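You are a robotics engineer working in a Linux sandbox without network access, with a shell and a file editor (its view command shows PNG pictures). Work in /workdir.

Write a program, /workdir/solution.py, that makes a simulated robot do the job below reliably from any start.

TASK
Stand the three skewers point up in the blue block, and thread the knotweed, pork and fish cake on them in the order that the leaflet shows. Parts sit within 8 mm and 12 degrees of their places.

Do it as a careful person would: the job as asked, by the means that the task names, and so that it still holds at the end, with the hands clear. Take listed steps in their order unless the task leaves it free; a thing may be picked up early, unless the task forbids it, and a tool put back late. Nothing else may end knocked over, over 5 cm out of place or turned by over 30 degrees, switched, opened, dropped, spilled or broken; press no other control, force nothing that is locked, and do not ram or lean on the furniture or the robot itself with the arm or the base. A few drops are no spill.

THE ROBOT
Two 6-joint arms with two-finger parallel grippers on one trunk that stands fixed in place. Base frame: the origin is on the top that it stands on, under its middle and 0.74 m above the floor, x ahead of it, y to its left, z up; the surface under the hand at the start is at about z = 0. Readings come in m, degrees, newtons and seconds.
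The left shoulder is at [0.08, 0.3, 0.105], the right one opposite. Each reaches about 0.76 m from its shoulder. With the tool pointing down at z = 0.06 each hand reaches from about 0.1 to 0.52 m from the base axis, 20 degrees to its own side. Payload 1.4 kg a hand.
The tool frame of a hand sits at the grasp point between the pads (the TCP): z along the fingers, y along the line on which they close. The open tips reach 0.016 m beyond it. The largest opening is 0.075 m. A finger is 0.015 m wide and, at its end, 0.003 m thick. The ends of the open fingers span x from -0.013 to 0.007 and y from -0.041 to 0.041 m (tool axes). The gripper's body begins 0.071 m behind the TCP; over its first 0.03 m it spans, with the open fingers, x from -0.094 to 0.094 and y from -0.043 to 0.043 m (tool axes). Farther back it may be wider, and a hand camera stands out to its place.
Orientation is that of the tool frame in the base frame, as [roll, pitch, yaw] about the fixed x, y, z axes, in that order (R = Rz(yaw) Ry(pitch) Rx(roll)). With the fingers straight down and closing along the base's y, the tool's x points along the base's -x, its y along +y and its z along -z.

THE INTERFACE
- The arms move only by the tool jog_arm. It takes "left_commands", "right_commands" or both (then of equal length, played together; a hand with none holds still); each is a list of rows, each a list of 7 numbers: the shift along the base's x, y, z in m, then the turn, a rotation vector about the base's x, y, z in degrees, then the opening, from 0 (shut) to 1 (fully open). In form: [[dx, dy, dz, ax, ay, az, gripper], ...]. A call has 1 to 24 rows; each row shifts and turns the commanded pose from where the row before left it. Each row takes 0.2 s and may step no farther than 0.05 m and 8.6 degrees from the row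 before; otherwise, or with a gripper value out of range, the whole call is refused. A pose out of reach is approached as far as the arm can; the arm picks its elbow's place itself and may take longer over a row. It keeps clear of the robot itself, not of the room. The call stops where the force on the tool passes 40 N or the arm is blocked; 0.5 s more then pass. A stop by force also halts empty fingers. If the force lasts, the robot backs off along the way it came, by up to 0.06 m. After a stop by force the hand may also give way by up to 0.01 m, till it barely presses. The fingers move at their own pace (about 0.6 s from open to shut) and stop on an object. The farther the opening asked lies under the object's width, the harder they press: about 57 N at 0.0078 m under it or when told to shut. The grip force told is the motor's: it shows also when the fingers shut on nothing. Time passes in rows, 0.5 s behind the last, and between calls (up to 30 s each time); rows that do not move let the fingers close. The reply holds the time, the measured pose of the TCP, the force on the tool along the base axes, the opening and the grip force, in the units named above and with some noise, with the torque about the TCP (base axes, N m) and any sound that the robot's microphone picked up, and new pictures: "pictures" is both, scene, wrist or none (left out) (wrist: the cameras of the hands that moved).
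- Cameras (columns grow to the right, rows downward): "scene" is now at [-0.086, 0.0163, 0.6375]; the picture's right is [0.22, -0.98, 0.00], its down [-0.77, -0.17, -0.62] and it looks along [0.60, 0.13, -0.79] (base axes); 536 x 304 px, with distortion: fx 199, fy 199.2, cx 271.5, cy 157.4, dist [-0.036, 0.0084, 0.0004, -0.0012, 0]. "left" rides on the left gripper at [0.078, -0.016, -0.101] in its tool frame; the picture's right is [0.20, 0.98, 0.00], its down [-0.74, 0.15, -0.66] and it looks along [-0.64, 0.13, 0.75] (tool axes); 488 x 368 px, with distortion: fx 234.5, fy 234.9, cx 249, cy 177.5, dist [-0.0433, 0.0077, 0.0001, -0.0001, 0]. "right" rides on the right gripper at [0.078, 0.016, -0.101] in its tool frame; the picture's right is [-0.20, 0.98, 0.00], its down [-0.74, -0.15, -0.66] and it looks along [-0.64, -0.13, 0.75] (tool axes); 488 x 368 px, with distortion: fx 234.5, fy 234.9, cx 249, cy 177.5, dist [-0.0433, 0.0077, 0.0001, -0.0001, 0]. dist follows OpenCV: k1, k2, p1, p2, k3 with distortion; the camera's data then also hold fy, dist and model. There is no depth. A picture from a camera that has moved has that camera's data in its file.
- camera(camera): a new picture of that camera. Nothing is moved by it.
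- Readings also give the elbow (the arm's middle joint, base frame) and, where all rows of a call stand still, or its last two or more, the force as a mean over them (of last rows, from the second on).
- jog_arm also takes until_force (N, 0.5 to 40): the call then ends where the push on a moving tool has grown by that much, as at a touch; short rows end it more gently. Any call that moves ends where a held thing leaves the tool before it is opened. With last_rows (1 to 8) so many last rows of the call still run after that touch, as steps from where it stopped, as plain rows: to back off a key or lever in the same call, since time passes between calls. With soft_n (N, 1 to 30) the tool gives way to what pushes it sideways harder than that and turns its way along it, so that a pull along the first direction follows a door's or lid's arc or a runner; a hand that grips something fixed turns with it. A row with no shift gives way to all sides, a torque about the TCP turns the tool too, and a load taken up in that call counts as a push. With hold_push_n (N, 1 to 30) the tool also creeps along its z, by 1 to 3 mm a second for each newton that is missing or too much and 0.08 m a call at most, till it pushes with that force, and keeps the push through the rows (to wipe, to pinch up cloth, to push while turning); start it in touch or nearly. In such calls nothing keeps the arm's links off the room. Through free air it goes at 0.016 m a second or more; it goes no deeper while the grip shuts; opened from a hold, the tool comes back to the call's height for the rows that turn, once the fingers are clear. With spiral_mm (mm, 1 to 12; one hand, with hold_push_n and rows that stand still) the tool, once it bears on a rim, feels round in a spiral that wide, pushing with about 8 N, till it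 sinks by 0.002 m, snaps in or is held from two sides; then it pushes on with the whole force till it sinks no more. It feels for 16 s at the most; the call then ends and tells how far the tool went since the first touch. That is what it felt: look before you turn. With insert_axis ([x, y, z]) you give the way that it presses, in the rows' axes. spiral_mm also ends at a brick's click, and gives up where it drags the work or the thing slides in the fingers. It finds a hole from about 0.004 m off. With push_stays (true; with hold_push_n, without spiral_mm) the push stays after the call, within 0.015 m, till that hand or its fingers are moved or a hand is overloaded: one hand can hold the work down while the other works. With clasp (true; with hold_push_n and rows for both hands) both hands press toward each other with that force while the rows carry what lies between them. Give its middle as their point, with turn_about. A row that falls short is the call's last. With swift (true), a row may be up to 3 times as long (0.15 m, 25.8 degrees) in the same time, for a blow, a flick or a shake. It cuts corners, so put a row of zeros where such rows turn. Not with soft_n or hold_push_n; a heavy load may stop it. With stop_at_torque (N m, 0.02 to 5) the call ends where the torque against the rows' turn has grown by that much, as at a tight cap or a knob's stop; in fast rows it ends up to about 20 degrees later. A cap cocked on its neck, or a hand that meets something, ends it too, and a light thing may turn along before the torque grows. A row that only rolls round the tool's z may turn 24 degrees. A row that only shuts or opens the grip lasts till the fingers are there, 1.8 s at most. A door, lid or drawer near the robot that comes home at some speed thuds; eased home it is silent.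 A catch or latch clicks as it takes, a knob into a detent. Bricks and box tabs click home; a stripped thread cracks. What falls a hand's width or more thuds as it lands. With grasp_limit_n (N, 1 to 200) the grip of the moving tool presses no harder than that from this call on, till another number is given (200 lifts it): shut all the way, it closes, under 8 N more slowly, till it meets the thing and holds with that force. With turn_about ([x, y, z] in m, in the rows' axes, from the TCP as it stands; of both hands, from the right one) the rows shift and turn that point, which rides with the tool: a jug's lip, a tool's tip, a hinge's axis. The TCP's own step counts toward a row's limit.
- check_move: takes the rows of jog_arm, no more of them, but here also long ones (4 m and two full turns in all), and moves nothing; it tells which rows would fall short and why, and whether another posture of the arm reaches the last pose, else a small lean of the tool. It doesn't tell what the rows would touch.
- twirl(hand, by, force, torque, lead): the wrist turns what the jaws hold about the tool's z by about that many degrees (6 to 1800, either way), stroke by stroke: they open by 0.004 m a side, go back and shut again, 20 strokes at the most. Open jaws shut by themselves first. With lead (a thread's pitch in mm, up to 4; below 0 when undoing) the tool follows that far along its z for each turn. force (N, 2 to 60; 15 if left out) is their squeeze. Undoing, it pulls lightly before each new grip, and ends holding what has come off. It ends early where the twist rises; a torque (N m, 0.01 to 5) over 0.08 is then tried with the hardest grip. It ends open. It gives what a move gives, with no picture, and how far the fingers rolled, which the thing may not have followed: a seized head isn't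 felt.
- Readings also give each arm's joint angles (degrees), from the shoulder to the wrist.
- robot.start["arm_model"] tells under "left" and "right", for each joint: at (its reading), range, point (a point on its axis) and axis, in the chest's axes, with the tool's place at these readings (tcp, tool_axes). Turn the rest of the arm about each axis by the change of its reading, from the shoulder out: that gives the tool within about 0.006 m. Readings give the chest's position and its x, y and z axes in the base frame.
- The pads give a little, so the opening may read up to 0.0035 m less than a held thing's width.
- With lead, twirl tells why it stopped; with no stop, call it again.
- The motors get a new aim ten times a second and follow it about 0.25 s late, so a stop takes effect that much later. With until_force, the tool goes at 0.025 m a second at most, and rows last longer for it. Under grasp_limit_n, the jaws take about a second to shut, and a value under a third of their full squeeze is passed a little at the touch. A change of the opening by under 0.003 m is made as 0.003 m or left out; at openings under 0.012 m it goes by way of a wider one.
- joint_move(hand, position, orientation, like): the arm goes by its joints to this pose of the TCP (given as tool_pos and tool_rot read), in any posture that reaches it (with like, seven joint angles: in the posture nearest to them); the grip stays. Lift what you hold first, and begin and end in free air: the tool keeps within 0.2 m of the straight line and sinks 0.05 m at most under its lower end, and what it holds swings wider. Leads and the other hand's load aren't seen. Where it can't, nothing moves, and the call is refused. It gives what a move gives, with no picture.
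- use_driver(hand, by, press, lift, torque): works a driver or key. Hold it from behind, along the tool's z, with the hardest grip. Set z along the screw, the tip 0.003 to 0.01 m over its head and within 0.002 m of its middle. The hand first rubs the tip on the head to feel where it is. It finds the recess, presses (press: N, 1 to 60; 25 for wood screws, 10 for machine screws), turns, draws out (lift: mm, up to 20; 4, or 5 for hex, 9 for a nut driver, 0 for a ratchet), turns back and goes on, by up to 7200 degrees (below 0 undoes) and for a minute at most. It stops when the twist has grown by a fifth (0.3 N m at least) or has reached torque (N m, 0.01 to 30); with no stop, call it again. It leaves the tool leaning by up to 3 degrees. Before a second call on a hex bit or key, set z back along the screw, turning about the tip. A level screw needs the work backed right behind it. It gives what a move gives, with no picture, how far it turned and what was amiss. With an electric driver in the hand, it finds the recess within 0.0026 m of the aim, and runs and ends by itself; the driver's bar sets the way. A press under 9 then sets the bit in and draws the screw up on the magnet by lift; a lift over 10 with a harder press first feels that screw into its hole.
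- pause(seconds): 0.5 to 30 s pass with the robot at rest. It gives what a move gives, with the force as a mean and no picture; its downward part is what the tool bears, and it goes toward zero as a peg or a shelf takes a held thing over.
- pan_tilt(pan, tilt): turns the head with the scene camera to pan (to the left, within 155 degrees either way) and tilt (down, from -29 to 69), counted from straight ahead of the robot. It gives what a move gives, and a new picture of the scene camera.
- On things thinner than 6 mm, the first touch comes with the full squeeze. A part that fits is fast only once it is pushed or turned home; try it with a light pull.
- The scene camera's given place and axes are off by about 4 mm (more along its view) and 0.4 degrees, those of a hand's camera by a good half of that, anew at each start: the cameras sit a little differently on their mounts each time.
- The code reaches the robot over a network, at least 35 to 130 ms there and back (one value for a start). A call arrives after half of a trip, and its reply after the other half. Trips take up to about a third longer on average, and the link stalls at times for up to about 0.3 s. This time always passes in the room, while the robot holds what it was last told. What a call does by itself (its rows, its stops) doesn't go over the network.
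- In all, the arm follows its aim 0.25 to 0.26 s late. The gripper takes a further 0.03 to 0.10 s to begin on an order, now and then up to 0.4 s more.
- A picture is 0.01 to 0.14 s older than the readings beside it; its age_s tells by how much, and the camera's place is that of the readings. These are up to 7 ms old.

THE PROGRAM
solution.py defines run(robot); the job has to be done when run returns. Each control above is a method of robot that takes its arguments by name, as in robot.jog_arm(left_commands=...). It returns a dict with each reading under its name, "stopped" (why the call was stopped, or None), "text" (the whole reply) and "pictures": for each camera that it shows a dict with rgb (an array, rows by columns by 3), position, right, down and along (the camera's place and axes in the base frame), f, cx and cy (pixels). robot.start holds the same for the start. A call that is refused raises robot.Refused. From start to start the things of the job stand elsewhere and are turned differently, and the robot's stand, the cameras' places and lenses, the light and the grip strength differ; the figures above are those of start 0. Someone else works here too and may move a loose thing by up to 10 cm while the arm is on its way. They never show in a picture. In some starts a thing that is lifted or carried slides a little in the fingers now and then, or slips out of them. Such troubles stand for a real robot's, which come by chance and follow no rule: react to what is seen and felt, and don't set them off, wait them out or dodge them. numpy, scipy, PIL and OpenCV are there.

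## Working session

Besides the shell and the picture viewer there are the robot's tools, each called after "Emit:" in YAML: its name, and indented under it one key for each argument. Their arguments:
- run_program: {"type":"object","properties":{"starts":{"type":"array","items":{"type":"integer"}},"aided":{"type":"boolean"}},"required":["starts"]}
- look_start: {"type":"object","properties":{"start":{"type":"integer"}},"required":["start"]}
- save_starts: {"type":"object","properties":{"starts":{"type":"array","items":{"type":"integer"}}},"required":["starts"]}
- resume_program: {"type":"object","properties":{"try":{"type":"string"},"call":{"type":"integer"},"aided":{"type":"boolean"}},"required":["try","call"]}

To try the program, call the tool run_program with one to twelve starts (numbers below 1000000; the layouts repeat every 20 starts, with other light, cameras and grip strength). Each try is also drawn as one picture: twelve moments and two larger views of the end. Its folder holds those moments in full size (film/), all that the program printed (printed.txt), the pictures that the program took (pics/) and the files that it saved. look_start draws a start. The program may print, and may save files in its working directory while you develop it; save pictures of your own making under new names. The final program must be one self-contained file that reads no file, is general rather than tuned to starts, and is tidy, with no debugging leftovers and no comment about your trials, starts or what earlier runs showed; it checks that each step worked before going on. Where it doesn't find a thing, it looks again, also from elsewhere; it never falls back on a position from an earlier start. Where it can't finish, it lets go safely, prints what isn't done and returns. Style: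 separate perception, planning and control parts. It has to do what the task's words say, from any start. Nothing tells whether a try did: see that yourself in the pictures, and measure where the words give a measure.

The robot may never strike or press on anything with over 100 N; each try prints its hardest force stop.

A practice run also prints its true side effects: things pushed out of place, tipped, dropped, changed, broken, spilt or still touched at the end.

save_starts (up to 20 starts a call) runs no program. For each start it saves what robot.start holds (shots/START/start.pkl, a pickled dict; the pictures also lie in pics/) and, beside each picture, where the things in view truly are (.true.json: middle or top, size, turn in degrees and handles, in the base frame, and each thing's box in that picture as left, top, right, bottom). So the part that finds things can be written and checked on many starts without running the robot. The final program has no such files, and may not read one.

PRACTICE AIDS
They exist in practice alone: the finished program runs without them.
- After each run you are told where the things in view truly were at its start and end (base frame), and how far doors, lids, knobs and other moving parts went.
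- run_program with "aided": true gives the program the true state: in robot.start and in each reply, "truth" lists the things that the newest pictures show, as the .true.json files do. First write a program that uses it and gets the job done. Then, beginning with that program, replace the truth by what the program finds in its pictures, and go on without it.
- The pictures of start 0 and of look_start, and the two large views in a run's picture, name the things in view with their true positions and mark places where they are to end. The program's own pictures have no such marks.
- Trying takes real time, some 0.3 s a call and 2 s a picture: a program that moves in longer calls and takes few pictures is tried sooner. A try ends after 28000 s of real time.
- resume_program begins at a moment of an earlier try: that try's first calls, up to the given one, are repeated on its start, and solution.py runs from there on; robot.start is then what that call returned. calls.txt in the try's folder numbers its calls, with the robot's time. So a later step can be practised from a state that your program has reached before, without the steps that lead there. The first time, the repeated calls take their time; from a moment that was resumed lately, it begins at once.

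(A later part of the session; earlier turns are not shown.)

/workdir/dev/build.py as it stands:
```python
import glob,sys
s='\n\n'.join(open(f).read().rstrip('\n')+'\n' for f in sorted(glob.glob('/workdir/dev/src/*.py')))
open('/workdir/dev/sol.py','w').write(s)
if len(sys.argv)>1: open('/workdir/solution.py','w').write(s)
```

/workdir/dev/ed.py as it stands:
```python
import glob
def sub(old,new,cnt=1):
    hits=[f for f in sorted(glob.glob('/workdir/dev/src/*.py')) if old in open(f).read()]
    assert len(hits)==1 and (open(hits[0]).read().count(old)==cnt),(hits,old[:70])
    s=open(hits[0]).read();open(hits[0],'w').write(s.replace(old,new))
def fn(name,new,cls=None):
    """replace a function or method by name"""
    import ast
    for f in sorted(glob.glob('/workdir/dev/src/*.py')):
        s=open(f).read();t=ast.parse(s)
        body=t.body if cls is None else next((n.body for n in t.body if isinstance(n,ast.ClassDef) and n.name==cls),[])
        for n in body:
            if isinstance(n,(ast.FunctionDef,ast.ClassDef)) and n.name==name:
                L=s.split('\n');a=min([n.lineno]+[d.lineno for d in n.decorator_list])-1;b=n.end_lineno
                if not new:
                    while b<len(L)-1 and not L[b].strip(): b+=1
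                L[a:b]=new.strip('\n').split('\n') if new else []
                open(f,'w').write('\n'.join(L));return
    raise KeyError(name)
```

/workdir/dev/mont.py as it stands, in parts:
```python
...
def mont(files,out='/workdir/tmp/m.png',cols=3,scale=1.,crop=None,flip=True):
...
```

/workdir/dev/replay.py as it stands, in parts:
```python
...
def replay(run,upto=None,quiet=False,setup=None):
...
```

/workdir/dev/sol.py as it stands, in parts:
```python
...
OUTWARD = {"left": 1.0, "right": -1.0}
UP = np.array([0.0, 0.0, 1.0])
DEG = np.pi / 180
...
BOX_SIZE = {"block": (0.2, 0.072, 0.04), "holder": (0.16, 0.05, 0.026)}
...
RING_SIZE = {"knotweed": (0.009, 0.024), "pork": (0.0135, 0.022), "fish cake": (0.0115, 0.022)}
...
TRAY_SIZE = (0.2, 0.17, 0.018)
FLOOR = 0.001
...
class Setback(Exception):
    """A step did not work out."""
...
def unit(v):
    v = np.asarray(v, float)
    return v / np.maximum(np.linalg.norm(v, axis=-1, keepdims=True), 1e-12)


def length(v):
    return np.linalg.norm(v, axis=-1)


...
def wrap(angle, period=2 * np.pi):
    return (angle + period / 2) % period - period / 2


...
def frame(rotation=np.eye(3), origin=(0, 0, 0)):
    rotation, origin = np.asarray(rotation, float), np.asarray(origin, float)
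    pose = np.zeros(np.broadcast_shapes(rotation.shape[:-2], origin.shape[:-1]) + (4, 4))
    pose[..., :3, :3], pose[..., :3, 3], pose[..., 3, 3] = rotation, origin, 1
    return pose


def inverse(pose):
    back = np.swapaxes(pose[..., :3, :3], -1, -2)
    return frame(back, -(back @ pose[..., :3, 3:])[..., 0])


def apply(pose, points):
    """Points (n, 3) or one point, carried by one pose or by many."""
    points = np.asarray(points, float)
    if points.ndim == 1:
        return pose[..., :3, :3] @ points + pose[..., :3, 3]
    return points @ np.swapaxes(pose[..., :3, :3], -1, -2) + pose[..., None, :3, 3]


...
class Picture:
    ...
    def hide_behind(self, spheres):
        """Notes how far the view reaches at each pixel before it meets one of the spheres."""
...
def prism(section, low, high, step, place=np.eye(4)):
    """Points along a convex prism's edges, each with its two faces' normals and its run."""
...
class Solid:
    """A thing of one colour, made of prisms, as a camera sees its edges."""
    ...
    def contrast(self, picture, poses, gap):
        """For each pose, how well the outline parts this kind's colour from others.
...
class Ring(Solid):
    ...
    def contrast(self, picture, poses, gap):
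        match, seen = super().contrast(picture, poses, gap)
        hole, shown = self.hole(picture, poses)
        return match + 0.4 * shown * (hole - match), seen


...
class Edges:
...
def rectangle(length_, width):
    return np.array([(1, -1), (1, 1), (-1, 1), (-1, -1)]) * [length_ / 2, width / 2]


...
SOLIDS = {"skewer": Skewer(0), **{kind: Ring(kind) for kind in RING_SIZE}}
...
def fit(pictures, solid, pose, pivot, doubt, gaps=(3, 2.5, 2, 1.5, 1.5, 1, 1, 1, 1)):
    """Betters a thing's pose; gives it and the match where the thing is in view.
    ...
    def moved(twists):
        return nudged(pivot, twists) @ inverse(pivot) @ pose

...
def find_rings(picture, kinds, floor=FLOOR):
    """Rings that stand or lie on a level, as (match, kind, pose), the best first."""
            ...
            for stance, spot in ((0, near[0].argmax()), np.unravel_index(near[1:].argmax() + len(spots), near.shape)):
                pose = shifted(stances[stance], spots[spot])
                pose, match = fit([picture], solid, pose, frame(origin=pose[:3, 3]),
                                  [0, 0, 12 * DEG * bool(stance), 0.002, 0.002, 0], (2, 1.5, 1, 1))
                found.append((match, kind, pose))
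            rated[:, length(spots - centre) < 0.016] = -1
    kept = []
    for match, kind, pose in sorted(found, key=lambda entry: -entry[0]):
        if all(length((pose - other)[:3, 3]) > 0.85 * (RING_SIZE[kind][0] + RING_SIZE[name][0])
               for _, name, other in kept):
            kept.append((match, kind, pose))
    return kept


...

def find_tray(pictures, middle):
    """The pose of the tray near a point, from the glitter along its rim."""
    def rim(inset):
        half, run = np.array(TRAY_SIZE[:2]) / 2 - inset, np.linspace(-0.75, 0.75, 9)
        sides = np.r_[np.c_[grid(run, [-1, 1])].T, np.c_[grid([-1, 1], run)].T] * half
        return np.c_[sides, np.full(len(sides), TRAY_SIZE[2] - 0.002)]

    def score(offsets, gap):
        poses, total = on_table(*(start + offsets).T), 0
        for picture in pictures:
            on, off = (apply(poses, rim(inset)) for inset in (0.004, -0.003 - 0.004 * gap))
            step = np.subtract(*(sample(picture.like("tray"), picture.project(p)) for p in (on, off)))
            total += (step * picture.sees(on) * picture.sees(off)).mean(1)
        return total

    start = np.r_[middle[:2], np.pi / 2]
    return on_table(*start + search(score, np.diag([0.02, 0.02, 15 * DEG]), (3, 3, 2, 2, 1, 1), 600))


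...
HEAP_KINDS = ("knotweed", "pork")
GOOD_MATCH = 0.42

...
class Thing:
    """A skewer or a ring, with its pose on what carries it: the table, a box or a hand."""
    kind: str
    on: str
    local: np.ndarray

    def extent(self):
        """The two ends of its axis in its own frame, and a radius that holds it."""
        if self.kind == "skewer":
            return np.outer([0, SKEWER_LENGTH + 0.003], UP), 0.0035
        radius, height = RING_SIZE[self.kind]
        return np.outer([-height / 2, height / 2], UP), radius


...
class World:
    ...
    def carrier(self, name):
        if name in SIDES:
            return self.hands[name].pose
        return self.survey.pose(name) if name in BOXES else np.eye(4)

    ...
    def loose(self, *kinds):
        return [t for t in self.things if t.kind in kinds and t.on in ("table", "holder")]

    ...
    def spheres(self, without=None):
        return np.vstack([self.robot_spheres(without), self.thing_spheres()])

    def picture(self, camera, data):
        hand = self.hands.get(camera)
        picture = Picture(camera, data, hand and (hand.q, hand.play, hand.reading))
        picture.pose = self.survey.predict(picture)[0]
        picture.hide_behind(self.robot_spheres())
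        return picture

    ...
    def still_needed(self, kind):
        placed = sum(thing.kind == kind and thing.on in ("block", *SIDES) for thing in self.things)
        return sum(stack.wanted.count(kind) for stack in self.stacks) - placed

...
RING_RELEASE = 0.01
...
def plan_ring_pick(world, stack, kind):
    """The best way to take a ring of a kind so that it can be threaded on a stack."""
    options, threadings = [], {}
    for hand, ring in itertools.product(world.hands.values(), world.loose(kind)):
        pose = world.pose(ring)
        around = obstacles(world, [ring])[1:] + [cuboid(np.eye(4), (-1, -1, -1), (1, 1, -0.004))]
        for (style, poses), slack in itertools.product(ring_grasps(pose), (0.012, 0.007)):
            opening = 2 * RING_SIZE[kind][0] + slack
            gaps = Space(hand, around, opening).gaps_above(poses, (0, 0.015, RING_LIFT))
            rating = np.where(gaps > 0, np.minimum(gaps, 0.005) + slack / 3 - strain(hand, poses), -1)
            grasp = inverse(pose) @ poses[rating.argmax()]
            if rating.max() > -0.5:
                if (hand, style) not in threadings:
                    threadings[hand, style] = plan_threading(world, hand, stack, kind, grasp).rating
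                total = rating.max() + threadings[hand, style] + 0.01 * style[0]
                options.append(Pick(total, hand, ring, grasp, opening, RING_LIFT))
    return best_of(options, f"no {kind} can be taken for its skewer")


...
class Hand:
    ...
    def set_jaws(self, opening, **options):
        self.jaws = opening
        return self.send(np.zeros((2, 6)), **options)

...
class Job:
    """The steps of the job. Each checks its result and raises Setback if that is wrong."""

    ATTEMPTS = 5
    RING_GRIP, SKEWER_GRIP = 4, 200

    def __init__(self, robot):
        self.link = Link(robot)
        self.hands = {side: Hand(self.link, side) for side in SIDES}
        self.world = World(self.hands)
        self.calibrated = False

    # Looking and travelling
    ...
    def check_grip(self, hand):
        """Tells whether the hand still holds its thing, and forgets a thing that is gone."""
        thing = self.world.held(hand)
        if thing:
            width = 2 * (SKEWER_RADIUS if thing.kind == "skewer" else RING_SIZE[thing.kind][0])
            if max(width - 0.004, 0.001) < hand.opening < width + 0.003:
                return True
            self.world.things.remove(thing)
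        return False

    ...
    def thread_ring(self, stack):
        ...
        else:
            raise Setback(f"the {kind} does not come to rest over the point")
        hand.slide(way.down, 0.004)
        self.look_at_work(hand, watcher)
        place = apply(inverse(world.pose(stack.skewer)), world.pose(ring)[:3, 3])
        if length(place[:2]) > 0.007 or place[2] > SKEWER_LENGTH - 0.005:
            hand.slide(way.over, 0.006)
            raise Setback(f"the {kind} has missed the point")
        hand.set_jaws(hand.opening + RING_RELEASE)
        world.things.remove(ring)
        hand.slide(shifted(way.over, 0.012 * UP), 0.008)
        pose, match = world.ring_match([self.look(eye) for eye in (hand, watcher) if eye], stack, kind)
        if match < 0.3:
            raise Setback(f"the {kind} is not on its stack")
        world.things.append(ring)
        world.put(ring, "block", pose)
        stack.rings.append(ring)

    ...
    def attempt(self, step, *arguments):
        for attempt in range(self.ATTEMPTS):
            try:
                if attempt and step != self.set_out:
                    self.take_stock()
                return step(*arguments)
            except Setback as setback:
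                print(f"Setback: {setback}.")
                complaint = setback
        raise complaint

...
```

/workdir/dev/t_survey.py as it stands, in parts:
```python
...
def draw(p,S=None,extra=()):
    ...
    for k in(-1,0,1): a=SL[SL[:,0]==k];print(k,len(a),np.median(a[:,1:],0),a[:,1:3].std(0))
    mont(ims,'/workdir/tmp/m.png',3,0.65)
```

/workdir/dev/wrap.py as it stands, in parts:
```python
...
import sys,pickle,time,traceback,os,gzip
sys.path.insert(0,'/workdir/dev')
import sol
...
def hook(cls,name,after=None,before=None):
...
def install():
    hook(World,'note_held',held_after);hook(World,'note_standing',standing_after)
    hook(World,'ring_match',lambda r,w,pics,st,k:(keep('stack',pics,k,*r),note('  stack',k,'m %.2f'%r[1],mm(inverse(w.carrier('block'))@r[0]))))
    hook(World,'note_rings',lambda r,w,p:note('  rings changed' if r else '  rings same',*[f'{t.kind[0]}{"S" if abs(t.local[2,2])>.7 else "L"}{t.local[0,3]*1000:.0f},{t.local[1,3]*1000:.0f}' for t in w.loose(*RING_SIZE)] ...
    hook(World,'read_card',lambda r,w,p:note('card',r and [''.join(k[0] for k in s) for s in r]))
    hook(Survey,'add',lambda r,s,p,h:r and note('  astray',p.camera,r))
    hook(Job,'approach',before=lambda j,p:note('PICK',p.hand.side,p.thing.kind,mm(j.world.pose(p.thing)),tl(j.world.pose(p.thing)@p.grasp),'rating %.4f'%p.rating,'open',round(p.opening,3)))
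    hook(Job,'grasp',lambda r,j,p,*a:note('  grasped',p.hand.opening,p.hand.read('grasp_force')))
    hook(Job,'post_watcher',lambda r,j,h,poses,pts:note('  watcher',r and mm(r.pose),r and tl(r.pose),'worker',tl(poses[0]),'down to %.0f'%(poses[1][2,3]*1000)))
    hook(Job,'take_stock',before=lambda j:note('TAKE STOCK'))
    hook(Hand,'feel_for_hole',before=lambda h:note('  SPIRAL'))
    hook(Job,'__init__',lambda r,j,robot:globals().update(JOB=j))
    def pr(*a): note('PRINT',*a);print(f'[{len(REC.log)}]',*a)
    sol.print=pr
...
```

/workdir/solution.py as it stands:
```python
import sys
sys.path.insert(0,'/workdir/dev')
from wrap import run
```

```bash
cd /workdir; cut -c1-190 runs/011_start2/notes.txt | awk 'NR<=110'; ls -l --time-style=full-iso runs/005_start*/log.pkl runs/005_start*/solution.py | cut -c30-
```

```text
[36] card ['pkpk', 'kfkp', 'fkfk']
[38]   rings changed kS276,322 kS317,395 kS336,346 kS257,371 kL372,297 kL302,288 fL387,141 fL383,109
[40]   rings same kS276,323 kS317,395 kS336,347 kS257,372 kL372,297 kL301,289 fL387,141 fL382,109
[42]   rings changed kS276,323 kS317,395 kS336,347 kS257,372 kL372,297 kL301,289 fL387,141 fL382,109 pS288,-252 pS292,-304 pS284,-200 fS354,-311
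[44]   rings same kS276,323 kS317,395 kS336,347 kS257,372 kL372,297 kL301,289 fL387,141 fL382,109 pS288,-251 pS293,-303 pS284,-199 fS354,-310
[46] PICK left skewer [258.6 148.1   6. ] tilt 35 az -84 rating 0.0281 open 0.026
[49]   stand m 0.81 tip [-54.4   0.3 155.8]
[54]   grasped 0.0025 52.3
[55]   watcher [ 245.6 -113.1  149.7] tilt 50 az 19 worker tilt 35 az -28 down to 118
[59]   held skewer m 0.57 tool [58.3 -1.7 87.5] ang -35.0 block [-62.8  -1.8  54.5] lean [0.  0.7] spin 2.0 F [1.4, -3.2, 2.0] op 0.0025
[65]   held skewer m 0.57 tool [57.6 -0.8 87.6] ang -34.3 block [-62.    1.   45.3] lean [-0.5 -0.3] spin 0.7 F [0.4, -0.7, 0.1] op 0.0025
[71]   held skewer m 0.58 tool [57.2 -0.7 87.8] ang -34.2 block [-62.1   0.   43.5] lean [ 0.1 -0.2] spin 0.1 F [-0.9, 1.7, -1.3] op 0.0025
[74]   held skewer m 0.51 tool [57.4 -0.7 88. ] ang -33.9 block [-61.2  -0.2  35.3] lean [-0.2 -0.3] spin 0.4 F [-1.9, -1.5, 0.4] op 0.0025
[77]   held skewer m 0.49 tool [57.3 -0.5 90.5] ang -33.1 block [-60.2  -0.2   9.1] lean [-1.3  0.2] spin -1.0 F [-0.6, 0.1, 3.9] op 0.0025
[81]   stand m 0.68 tip [-62.9  -0.5 159.3]
[81] PICK left skewer [308.4 140.9   6. ] tilt 35 az 21 rating 0.0301 open 0.026
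[84]   stand m 0.79 tip [ -2.6   1.2 155.9]
[92]   grasped 0.0025 53.0
[93]   watcher [ 216.8 -105.   124.5] tilt 40 az -12 worker tilt 35 az -104 down to 117
[97]   held skewer m 0.68 tool [58.3  0.5 87.4] ang -33.7 block [60.7  0.3 51.4] lean [-0.2  1.2] spin -0.5 F [2.5, -2.0, 1.5] op 0.0025
[103]   held skewer m 0.64 tool [58.6  0.5 88.8] ang -33.2 block [62.5 -0.3 43.9] lean [-0.1  0.4] spin -0.0 F [1.8, -1.0, 1.3] op 0.0025
[109]   held skewer m 0.64 tool [58.6  0.5 88.1] ang -33.6 block [62.1 -0.1 46. ] lean [ 0.1 -0.3] spin -0.1 F [-0.1, 0.2, -0.4] op 0.0025
[112]   held skewer m 0.57 tool [58.7  0.2 89.8] ang -33.1 block [62.2 -0.5 29.7] lean [-0.3  0. ] spin -0.5 F [-3.6, 1.9, -1.9] op 0.0025
[115]   held skewer m 0.52 tool [58.6  0.1 91.7] ang -32.2 block [62.7 -1.9  6.9] lean [-0.7  0.9] spin 0.2 F [1.9, -1.3, 1.0] op 0.0025
[119]   stand m 0.79 tip [ 62.5  -2.6 158.6]
[119] PICK left skewer [357.8 133.2   6. ] tilt 25 az -84 rating 0.0298 open 0.026
[122]   stand m 0.82 tip [ 45.3  -1.2 156. ]
[129]   grasped 0.0025 52.8
[130]   watcher [ 229.5 -132.   137.2] tilt 40 az 13 worker tilt 25 az -28 down to 119
[134]   held skewer m 0.62 tool [41.6  0.8 99.7] ang -22.8 block [ 0.2  0.9 51.8] lean [-1.8 -0.5] spin 0.8 F [0.4, -1.0, 0.5] op 0.0025
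[140]   held skewer m 0.60 tool [41.7  0.2 97.6] ang -23.9 block [ 0.  -0.  47.8] lean [1.1 0.6] spin 0.7 F [-0.2, 1.5, 0.0] op 0.0025
[146]   held skewer m 0.60 tool [41.3  0.7 98.7] ang -23.1 block [ 2.2  0.2 46.2] lean [-1.1 -0.5] spin 0.3 F [-0.6, 1.7, -1.5] op 0.0025
[152]   held skewer m 0.59 tool [42.2  0.1 98.1] ang -24.0 block [-1.4 -1.  45.5] lean [0.7 0.7] spin 0.4 F [-0.3, 0.7, -1.4] op 0.0025
[159]   held skewer m 0.53 tool [41.8 -0.1 98.4] ang -24.0 block [-0.1 -0.1 34.4] lean [-0. -0.] spin 0.1 F [2.5, -4.5, 2.0] op 0.0025
[162]   held skewer m 0.48 tool [ 41.7   0.1 101.3] ang -22.9 block [1.3 0.2 8.3] lean [-1.1 -0.5] spin -0.3 F [1.0, -2.1, 5.3] op 0.0025
[166]   stand m 0.69 tip [ -0.9   3.6 158.6]
[166] PICK left pork [ 283.8 -199.2   12. ] tilt 30 az -60 rating 0.0182 open 0.039
[170]   rings same kS276,323 kS317,395 kS336,347 kS257,372 kL372,297 kL301,289 fL387,141 fL382,109 pS284,-250 pS288,-302 pS280,-199 fS349,-308
[179] PRINT Setback: the fingers have lost their load.
[179] TAKE STOCK
[191]   rings same kS277,323 kS318,395 kS336,347 kS258,373 kL371,297 kL301,289 fL387,141 fL382,109 pS284,-250 pS288,-302 fS349,-308
[193]   rings same kS277,323 kS318,396 kS337,347 kS258,372 kL372,297 kL302,290 fL387,141 fL382,109 pS284,-250 pS288,-302 fS349,-308
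[195]   rings changed kS277,323 kS258,372 kL372,297 fL387,141 fL382,109 pS287,-252 pS292,-303 fS354,-311 pS282,-200
[197]   rings same kS277,323 kS258,372 kL372,297 fL387,141 fL382,109 pS286,-251 pS291,-303 fS353,-310 pS281,-200
[197] PICK right pork [ 281.2 -199.7   12. ] tilt 30 az 90 rating 0.0175 open 0.039
[200]   rings changed kS258,372 fL387,141 fL382,109 pS287,-251 pS291,-303 fS353,-310 pS282,-200
[200] PICK right pork [ 282.3 -200.    12. ] tilt 30 az 90 rating 0.0180 open 0.039
[203]   rings same kS258,372 fL387,141 fL382,109 pS287,-251 pS291,-303 fS353,-310 pS282,-200
[213] PRINT Setback: the fingers have lost their load.
[213] TAKE STOCK
[225]   rings changed kS258,372 fL387,141 fL382,109 pS287,-251 pS291,-303 fS353,-310 kS277,323 kS318,395 kS337,346 kL372,297 kL302,289
[227]   rings same kS258,373 fL387,141 fL382,109 pS287,-251 pS291,-303 fS353,-310 kS277,324 kS318,396 kS337,347 kL372,298 kL302,290
[229]   rings changed kS258,373 fL387,141 fL382,109 pS285,-250 pS288,-302 fS350,-309 kS277,324 kS318,396 kS337,347 kL372,298 kL302,290 pS279,-198
[231]   rings same kS258,373 fL387,141 fL382,109 pS286,-252 pS290,-303 fS352,-310 kS277,324 kS318,396 kS337,347 kL372,298 kL302,290 pS280,-199
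[231] PICK right pork [ 290.1 -303.5   12. ] tilt 30 az -80 rating 0.0173 open 0.039
[234]   rings same kS258,373 fL387,141 fL382,109 pS286,-250 pS290,-302 fS352,-309 kS277,324 kS318,396 kS337,347 kL372,298 kL302,290 pS280,-199
[243] PRINT Setback: the fingers have lost their load.
[243] TAKE STOCK
[255]   rings same kS257,374 fL387,141 fL382,109 pS286,-250 fS352,-309 kS276,325 kS317,397 kS336,348 kL371,298 kL301,290 pS280,-199
[257]   rings same kS257,373 fL387,141 fL384,112 pS286,-250 fS352,-309 kS276,324 kS317,397 kS336,348 kL372,298 kL301,290 pS280,-199
[259]   rings changed kS257,373 fL387,141 fL384,112 pS285,-250 fS352,-309 kS276,324 kS317,397 kS336,348 kL372,298 kL301,290 pS280,-198 pS290,-301
[261]   rings same kS257,373 fL387,141 fL384,112 pS286,-250 fS352,-309 kS276,324 kS317,397 kS336,348 kL372,298 kL301,290 pS281,-198 pS290,-301
[261] PICK right pork [ 290.4 -301.5   12. ] tilt 30 az -60 rating 0.0170 open 0.039
[264]   rings same kS257,373 fL387,141 fL384,112 pS286,-250 fS352,-309 kS276,324 kS317,397 kS336,348 kL372,298 kL301,290 pS281,-198 pS290,-302
[273] PRINT Setback: the fingers have lost their load.
[273] TAKE STOCK
[285]   rings same kS257,374 fL387,141 fL384,112 pS286,-250 fS352,-309 kS276,324 kS317,397 kS336,348 kL371,298 kL301,291 pS281,-198
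[287]   rings same kS257,374 fL387,141 fL384,111 pS286,-250 fS352,-309 kS276,325 kS318,397 kS337,348 kL372,299 kL302,291 pS281,-198
[289]   rings changed kS257,374 fL387,141 fL384,111 pS285,-250 fS351,-309 kS276,325 kS318,397 kS337,348 kL372,299 kL302,291 pS280,-197 pS288,-301
[291]   rings same kS257,374 fL387,141 fL384,111 pS285,-251 fS351,-310 kS276,325 kS318,397 kS337,348 kL372,299 kL302,291 pS280,-199 pS288,-302
[291] PICK right pork [ 287.7 -301.6   12. ] tilt 30 az -80 rating 0.0173 open 0.039
[294]   rings same kS257,374 fL387,141 fL384,111 pS284,-250 fS351,-309 kS276,325 kS318,397 kS337,348 kL372,299 kL302,291 pS280,-199 pS287,-301
[302]   grasped 0.0234 2.8
[303]   watcher [199.8 144.3 243.5] tilt 50 az -1 worker tilt 30 az 53 down to 89
[307]   held pork m 0.60 tool [-0.8 -0.4  9.7] ang -27.2 block [-63.3  -0.6 180.5] lean [ 3.8 -2.3]  F [0.0, 0.7, -0.2] op 0.0234
[307]   stand m 0.69 tip [-61.4   0.2 159.4]
[313]   held pork m 0.54 tool [-0.8  0.1  9.7] ang -29.3 block [-62.4   0.7 179.7] lean [0.2 2.3]  F [0.5, 0.5, 0.4] op 0.0234
[313]   stand m 0.69 tip [-61.6   0.2 159.3]
[317]   held pork m 0.47 tool [-0.3  0.9  8.8] ang -31.2 block [-60.5  -1.3  89.7] lean [1.4 2.3]  F [-0.5, -2.1, 0.6] op 0.0234
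[321]   stack pork m 0.49 [-59.1  -0.4  51. ]
[321] PICK left knotweed [276.5 324.8  13. ] tilt 30 az 40 rating 0.0169 open 0.03
[324]   rings same kS258,377 fL387,141 fL384,111 pS284,-250 fS351,-309 kS277,326 kS318,399 kS337,350 kL373,300 kL302,292 pS280,-199
[332]   grasped 0.0166 6.3
[334]   watcher [217.6 -97.2 264.9] tilt 50 az 104 worker tilt 31 az -43 down to 90
[338]   held knotweed m 0.66 tool [0.2 1.7 8.8] ang -35.5 block [ -2.4   5.6 180.5] lean [5.  3.5]  F [2.0, -1.9, 0.5] op 0.0166
[338]   stand m 0.73 tip [ -0.1   4.  158.7]
[344]   held knotweed m 0.65 tool [0.8 1.5 8.5] ang -40.0 block [ -1.1   4.5 182. ] lean [4.3 2.8]  F [-0.5, -0.5, -1.2] op 0.0166
[344]   stand m 0.74 tip [ -0.    4.1 158.6]
[351]   held knotweed m 0.57 tool [0.9 1.7 8.2] ang -32.4 block [ -1.9   5.7 179.7] lean [-1.2  9.3]  F [-0.5, -0.5, -0.7] op 0.0162
[351]   stand m 0.76 tip [  0.1   4.8 158.7]
[358]   held knotweed m 0.63 tool [1.2 1.9 8. ] ang -34.8 block [ -0.9   5.1 180.7] lean [2.2 0.9]  F [1.1, -0.8, 0.7] op 0.0162
[358]   stand m 0.75 tip [  0.1   4.1 158.6]
[362]   held knotweed m 0.64 tool [1.  1.7 8.1] ang -35.7 block [ -0.1   4.3 181. ] lean [0.9 2. ]  F [-0.4, 0.2, -0.5] op 0.0162
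[362]   stand m 0.75 tip [  0.    3.9 157.9]
[365]   held knotweed m 0.46 tool [0.7 1.4 8.6] ang -39.8 block [ 1.3  1.8 95.9] lean [4.  3.1]  F [1.2, -0.1, 1.1] op 0.0162
[369]   stack knotweed m 0.67 [ 4.   2.2 50.8]
[369] PICK right fish cake [ 350.8 -308.9   12. ] tilt 30 az -70 rating 0.0163 open 0.035
[373]   rings same kS258,377 fL387,141 fL384,111 pS284,-250 fS351,-309 kS318,399 kS337,350 kL373,300 kL302,292 pS280,-199
[382]   grasped 0.0212 5.2
[384]   watcher [315.   45.  264.1] tilt 50 az -137 worker tilt 31 az 26 down to 89
[388]   held fish cake m 0.56 tool [-2.1 -0.6 12.4] ang -29.4 block [ 64.7  -1.1 179.4] lean [ 1.  -1.9]  F [2.2, 0.6, 1.4] op 0.0209
[388]   stand m 0.69 tip [ 62.3  -2.6 158.7]
[394]   held fish cake m 0.59 tool [-2.1 -1.6 13.2] ang -32.1 block [ 62.1  -2.2 178.1] lean [2.  1.3]  F [-0.1, 0.0, -0.1] op 0.0209
[394]   stand m 0.69 tip [ 62.4  -2.7 158.8]
[398]   held fish cake m 0.56 tool [-0.9 -1.3 11.1] ang -35.1 block [63.5 -3.1 82.8] lean [2.  1.3]  F [0.5, -0.5, 0.5] op 0.0209
[402]   stack fish cake m 0.37 [62.8 -1.4 51.9]
[402] PICK left knotweed [337.  349.7  13. ] tilt 30 az 50 rating 0.0207 open 0.03
[406]   rings same kS255,376 fL387,141 fL384,111 pS284,-250 kS317,400 kS336,349 kL372,297 kL302,292 pS280,-199
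[414]   grasped 0.0162 6.1
[416]   watcher [171.4 -83.2 222.5] tilt 40 az 22 worker tilt 30 az -58 down to 91
6979 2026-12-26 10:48:56.302208335 +0000 runs/005_start0/log.pkl
1434 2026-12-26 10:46:29.571986207 +0000 runs/005_start0/solution.py
8602 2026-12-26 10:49:35.122209753 +0000 runs/005_start12/log.pkl
1434 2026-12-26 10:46:30.834068372 +0000 runs/005_start12/solution.py
8723 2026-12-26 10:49:19.834209195 +0000 runs/005_start14/log.pkl
1434 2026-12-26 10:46:32.799094395 +0000 runs/005_start14/solution.py
8579 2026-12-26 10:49:27.866209488 +0000 runs/005_start3/log.pkl
1434 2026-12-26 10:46:31.650733173 +0000 runs/005_start3/solution.py
```

View /workdir/runs/011_start2/film.png

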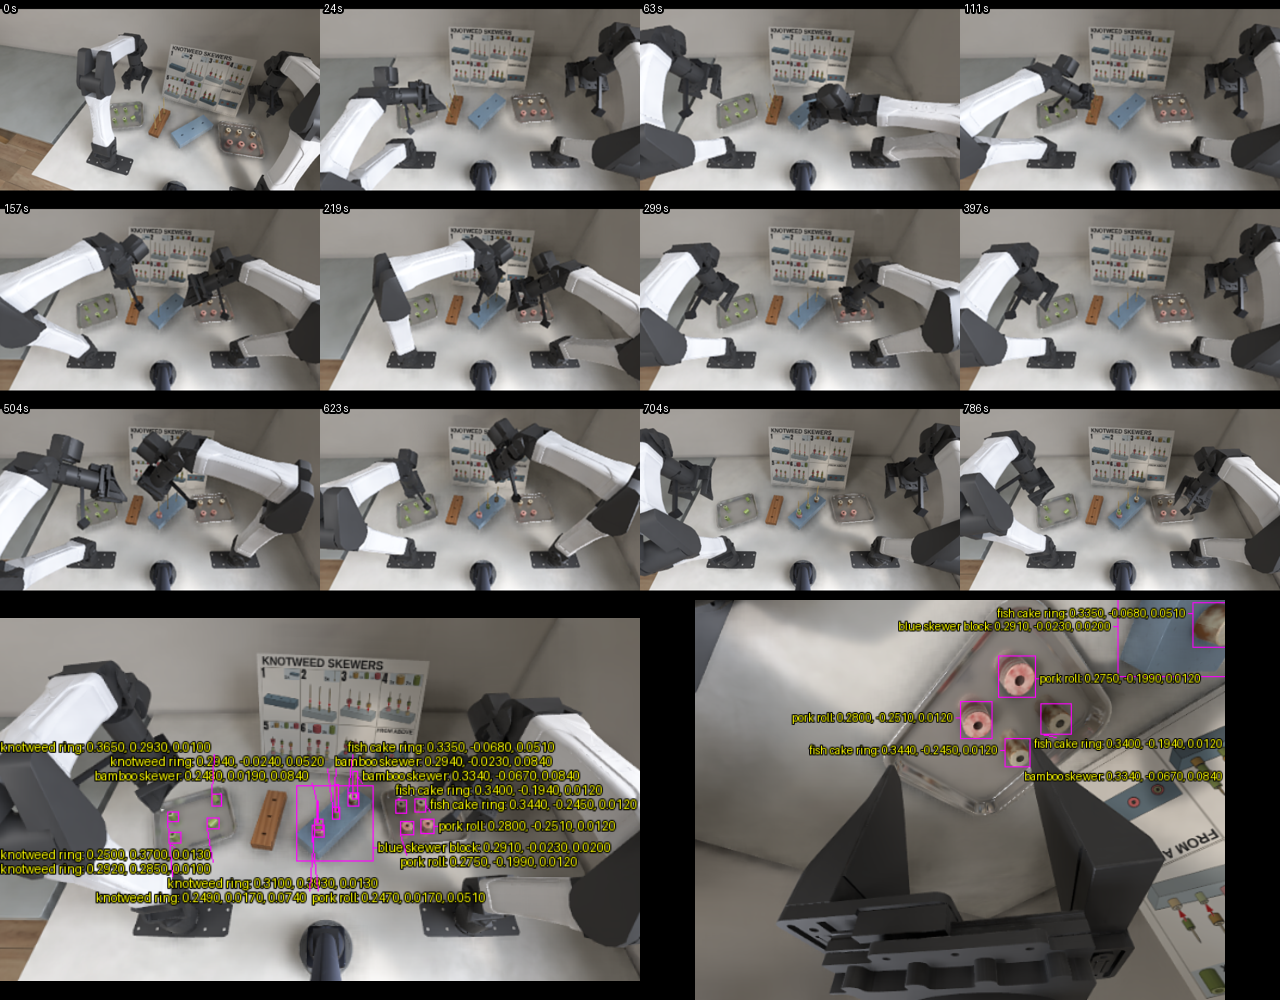

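```bash
cd /workdir; cat > tmp/a.py <<'EOF'
import pickle
s,L=pickle.load(open('/workdir/runs/011_start2/log.pkl','rb'))
for i,(n,a,r) in enumerate(L):
    if 'grasp_limit_n' in a and a['grasp_limit_n']<100:
        sd='left' if 'left_commands' in a else 'right'
        print(i+1,sd,[(x[2].get(sd+'_opening'),x[2].get(sd+'_grasp_force')) for x in L[i:i+9] if sd+'_opening' in x[2]],round(r['time_s']-L[i-1][2]['time_s'],1))
print(L[301][2]['text'][:1500])
print([ (t['name'],t.get('size')) for t in s['truth']][:8])
EOF
python3 tmp/a.py
```

```text
177 left [(0.0198, 6.3), (0.0389, 0.0), (0.0389, 0.1), (0.0389, 0.0), (0.0389, 0.1), (0.0389, 0.0), (0.0749, 0.0), (0.0749, 0.0)] 2.4
211 right [(0.0212, 3.1), (0.0392, 0.1), (0.0392, 0.0), (0.0392, 0.1), (0.0392, 0.0), (0.0392, 0.1), (0.0392, 0.0), (0.0392, 0.0)] 2.2
241 right [(0.0209, 6.3), (0.0389, 0.1), (0.0389, 0.1), (0.0389, 0.0), (0.0389, 0.0), (0.0389, 0.0), (0.0389, 0.1), (0.0389, 0.0)] 1.9
271 right [(0.0216, 3.4), (0.0385, 0.1), (0.0385, 0.1), (0.0385, 0.0), (0.0385, 0.0), (0.0385, 0.0), (0.0385, 0.0), (0.0385, 0.0)] 1.7
301 right [(0.0234, 2.9), (0.0234, 2.8), (0.0234, 2.7), (0.0234, 3.2), (0.0234, 2.3), (0.0234, 2.9), (0.0234, 2.7)] 1.9
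331 left [(0.0166, 6.8), (0.0166, 6.3), (0.0166, 6.5), (0.0166, 6.3), (0.0166, 6.2), (0.0166, 6.4), (0.0166, 5.9)] 2.4
381 right [(0.0212, 5.9), (0.0212, 5.2), (0.0212, 5.6), (0.0212, 5.3), (0.0209, 5.8), (0.0209, 5.3), (0.0209, 5.5)] 2.0
413 left [(0.0162, 6.6), (0.0162, 6.1), (0.0162, 6.5), (0.0162, 6.0), (0.0162, 5.8), (0.0162, 6.0), (0.0162, 5.8)] 2.5
time_s: 472.1
left_tool_pos: [0.2327, 0.3451, 0.1462]
left_tool_rot: [173.9, 2.3, 162.0]
left_wrist_force: [-0.5, 0.2, 0.4]
left_ft_torque: [0.01, 0.0, -0.04]
left_opening: 0.0749
left_grasp_force: 0.1
left_joint angles: [-4.8, -16.0, 0.0, 113.4, 78.1, 94.7, -22.9]
left_elbow: [0.0071, 0.2959, 0.359]
right_tool_pos: [0.2775, -0.2954, 0.0621]
right_tool_rot: [-176.5, 27.8, 102.9]
right_wrist_force: [-0.3, -0.2, -1.4]
right_ft_torque: [0.01, 0.0, 0.03]
right_opening: 0.0234
right_grasp_force: 2.8
right_joint angles: [11.5, -8.0, 0.0, 126.2, 65.0, 117.9, 90.4]
right_elbow: [0.044, -0.3029, 0.366]
right joints allow a turn about the tool's z of: [20.0, -220.0]
chest position: [-0.0001, -0.0, 0.1051]
chest axes: [[1.0, 0.0, 0.0], [0.0, 1.0, 0.0], [0.0, 0.0, 1.0]]
head pan, tilt: [0.0, 55.0]
[('blue skewer block', [0.2, 0.072, 0.04]), ('bamboo skewer', [0.01, 0.004, 0.15]), ('bamboo skewer', [0.01, 0.004, 0.15]), ('bamboo skewer', [0.01, 0.004, 0.15]), ('pork roll', [0.027, 0.027, 0.022]), ('knotweed ring', [0.018, 0.018, 0.024]), ('pork roll', [0.027, 0.027, 0.022]), ('knotweed ring', [0.018, 0.018, 0.024])]
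```

```bash
cd /workdir; cat > tmp/e.py <<'EOF'
import sys;sys.path.insert(0,'/workdir/dev')
from ed import *
sub('''    local: np.ndarray

    def extent''','''    local: np.ndarray
    match: float = 1.0

    def extent''')
fn('note_rings','''
    def is_vacant(self, point, radius):
        """Whether a thing of this radius at a point would be clear of the boxes."""
        return all((abs(apply(inverse(self.carrier(kind)), point) - UP * size[2] / 2)
                    > np.divide(size, 2) + 0.7 * radius).any() for kind, size in BOX_SIZE.items())

    def note_rings(self, picture, floor=FLOOR):
        """Brings the loose rings up to date with a picture; tells whether any had moved."""
        picture.hide_behind(self.spheres())
        changed, unseen = False, self.loose(*RING_SIZE)
        for match, kind, pose in find_rings(picture, RING_SIZE, floor):
            if match < GOOD_MATCH or not self.is_vacant(pose[:3, 3], RING_SIZE[kind][0]):
                continue
            ring = next((r for r in unseen if length((r.local - pose)[:3, 3]) < 0.008), None)
            if ring is None:
                self.things.append(Thing(kind, "table", pose, match))
                changed = True
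                continue
            unseen.remove(ring)
            if kind == ring.kind or match > ring.match:
                changed |= kind != ring.kind
                ring.kind, ring.local, ring.match = kind, pose, (match + max(match, ring.match)) / 2
        for ring in unseen:
            solid, spot = SOLIDS[ring.kind], frame(origin=ring.local[:3, 3])
            if length(spot[:3, 3] - picture.eye) < 0.38 and solid.contrast(picture, ring.local[None], 1.5)[1] > 0.9:
                _, match = fit([picture], solid, ring.local, spot, [0, 0, 8 * DEG, 0.002, 0.002, 0], (2, 1.5, 1, 1))
                ring.match = min(ring.match, match)
                if match < 0.3:
                    self.things.remove(ring)
                    changed = True
        return changed

    def supply(self, kind):
        """The loose rings of a kind that are still needed, the surest first."""
        return sorted(self.loose(kind), key=lambda ring: -ring.match)[:self.still_needed(kind)]
''','World')
sub('itertools.product(world.hands.values(), world.loose(kind))','itertools.product(world.hands.values(), world.supply(kind))')
sub('total = rating.max() + threadings[hand, style] + 0.01 * style[0]','''total = rating.max() + threadings[hand, style] + 0.01 * style[0]
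                total += 0.01 * np.clip(OUTWARD[hand.side] * pose[1, 3] / 0.1, -1, 0)''')
sub('max(width - 0.004, 0.001) < hand.opening','max(0.55 * width - 0.001, 0.001) < hand.opening')
sub('RING_GRIP, SKEWER_GRIP = 4, 200','RING_GRIP, SKEWER_GRIP = 3, 200')
sub('''        if match < 0.3:
            raise Setback(f"the {kind} is not on its stack")''','''        if match < 0.2:
            raise Setback(f"the {kind} is not on its stack")''')
sub('hand.set_jaws(hand.opening + RING_RELEASE)','hand.set_jaws(2 * RING_SIZE[kind][0] + RING_RELEASE)')
EOF
python3 tmp/e.py; python3 dev/build.py
sed -i "s/{t.local\[1,3\]\*1000:.0f}' for t/{t.local[1,3]*1000:.0f}:{t.match*100:.0f}' for t/; s/lambda r,w,p:note('  rings changed' if r else '  rings same',/lambda r,w,p,*a:r and note('  rings changed',/" dev/wrap.py
cat > tmp/a.py <<'EOF'
import sys;sys.path.insert(0,'/workdir/dev')
from replay import *
from t_survey import *
ims=[]
def setup(wrap,sol):
    def after(r,pics,mid):
        n=len(wrap.REC.log)
        x,y=np.array(TRAY_SIZE[:2])/2
        so=Solid('tray',prism(rectangle(2*x,2*y),0.017,0.018,.006))
        for p in pics: ims.append(draw(p,None,[(so,r)]+[(SOLIDS[t.kind],t.local) for t in wrap.JOB.world.loose(*RING_SIZE)]))
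    wrap.hook(sol,'find_tray',after)
replay('011',46,setup=setup)
mont(ims,'/workdir/tmp/m.png',2,0.7)
EOF
python3 tmp/a.py
```

```text
[36] card ['pkpk', 'kfkp', 'fkfk']
[38]   rings changed kS276,322:72 kS317,395:71 kS336,346:70 kS257,371:70 kL372,297:69 kL302,288:64
[42]   rings changed kS276,323:73 kS317,395:72 kS336,347:72 kS257,372:71 kL372,297:68 kL301,289:67 pS288,-252:74 pS292,-304:73 pS284,-200:71 fS354,-311:62 fS348,-195:61 fS352,-247:57 fL372,-248:46
[44]   rings changed kS276,323:73 kS317,395:72 kS336,347:72 kS257,372:71 kL372,297:68 kL301,289:67 pS288,-251:73 pS293,-303:73 pS284,-199:72 fS354,-310:61 fS348,-194:64 fS352,-245:64 fL372,-248:46 fL367,-189:43
[46] PICK left skewer [258.6 148.1   6. ] tilt 35 az -84 rating 0.0281 open 0.026
end
```

View /workdir/tmp/m.png

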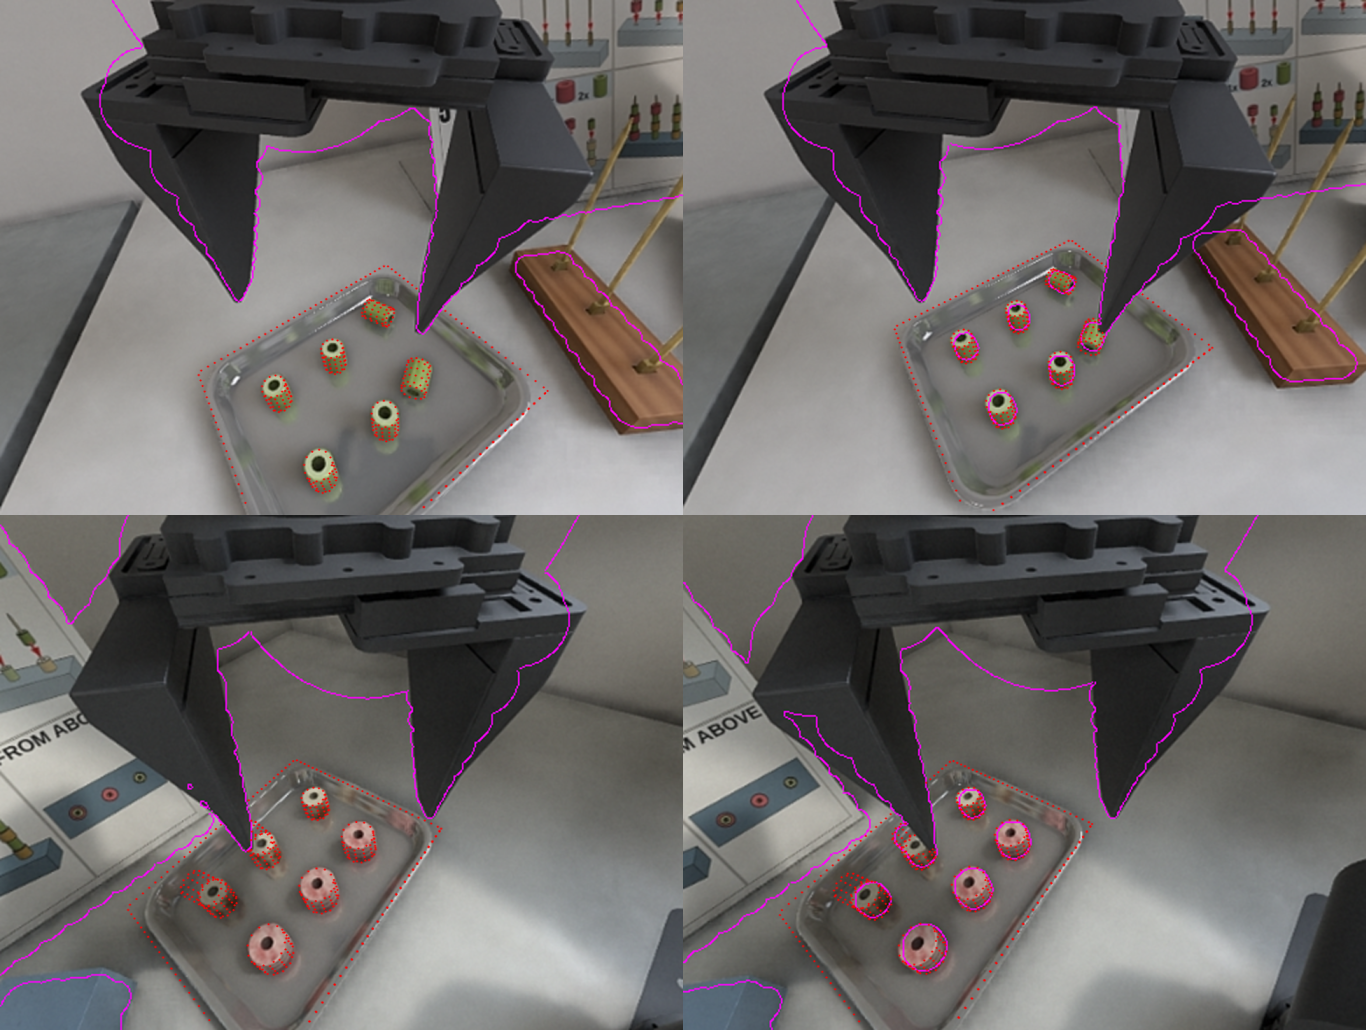

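```bash
cd /workdir; cat > tmp/e.py <<'EOF'
import sys;sys.path.insert(0,'/workdir/dev')
from ed import *
sub('''        if all(length((pose - other)[:3, 3]) > 0.85 * (RING_SIZE[kind][0] + RING_SIZE[name][0])
               for _, name, other in kept):
            kept.append((match, kind, pose))''','''        sight = unit(pose[:3, 3] - picture.eye)
        for better, name, other in kept:
            apart = (pose - other)[:3, 3]
            if length(apart if better < match + 0.08 else np.cross(apart, sight)) < 0.85 * (RING_SIZE[kind][0] + RING_SIZE[name][0]):
                break
        else:
            kept.append((match, kind, pose))''')
sub('GOOD_MATCH = 0.42','GOOD_MATCH = 0.46')
sub('''                if attempt and step != self.set_out:''','''                if attempt and step != self.set_out:''')
sub('ATTEMPTS = 5','ATTEMPTS = 3')
EOF
python3 tmp/e.py; python3 dev/build.py; python3 tmp/a.py | cut -c1-250
```

```text
[36] card ['pkpk', 'kfkp', 'fkfk']
[38]   rings changed kS276,322:72 kS317,395:71 kS336,346:70 kS257,371:70 kL372,297:69 kL302,288:64
[42]   rings changed kS276,323:73 kS317,395:72 kS336,347:72 kS257,372:71 kL372,297:68 kL301,289:67 pS288,-252:74 pS292,-304:73 pS284,-200:71 fS354,-311:62 fS348,-195:61 fS352,-247:57
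[46] PICK left skewer [258.6 148.1   6. ] tilt 35 az -84 rating 0.0281 open 0.026
end
```

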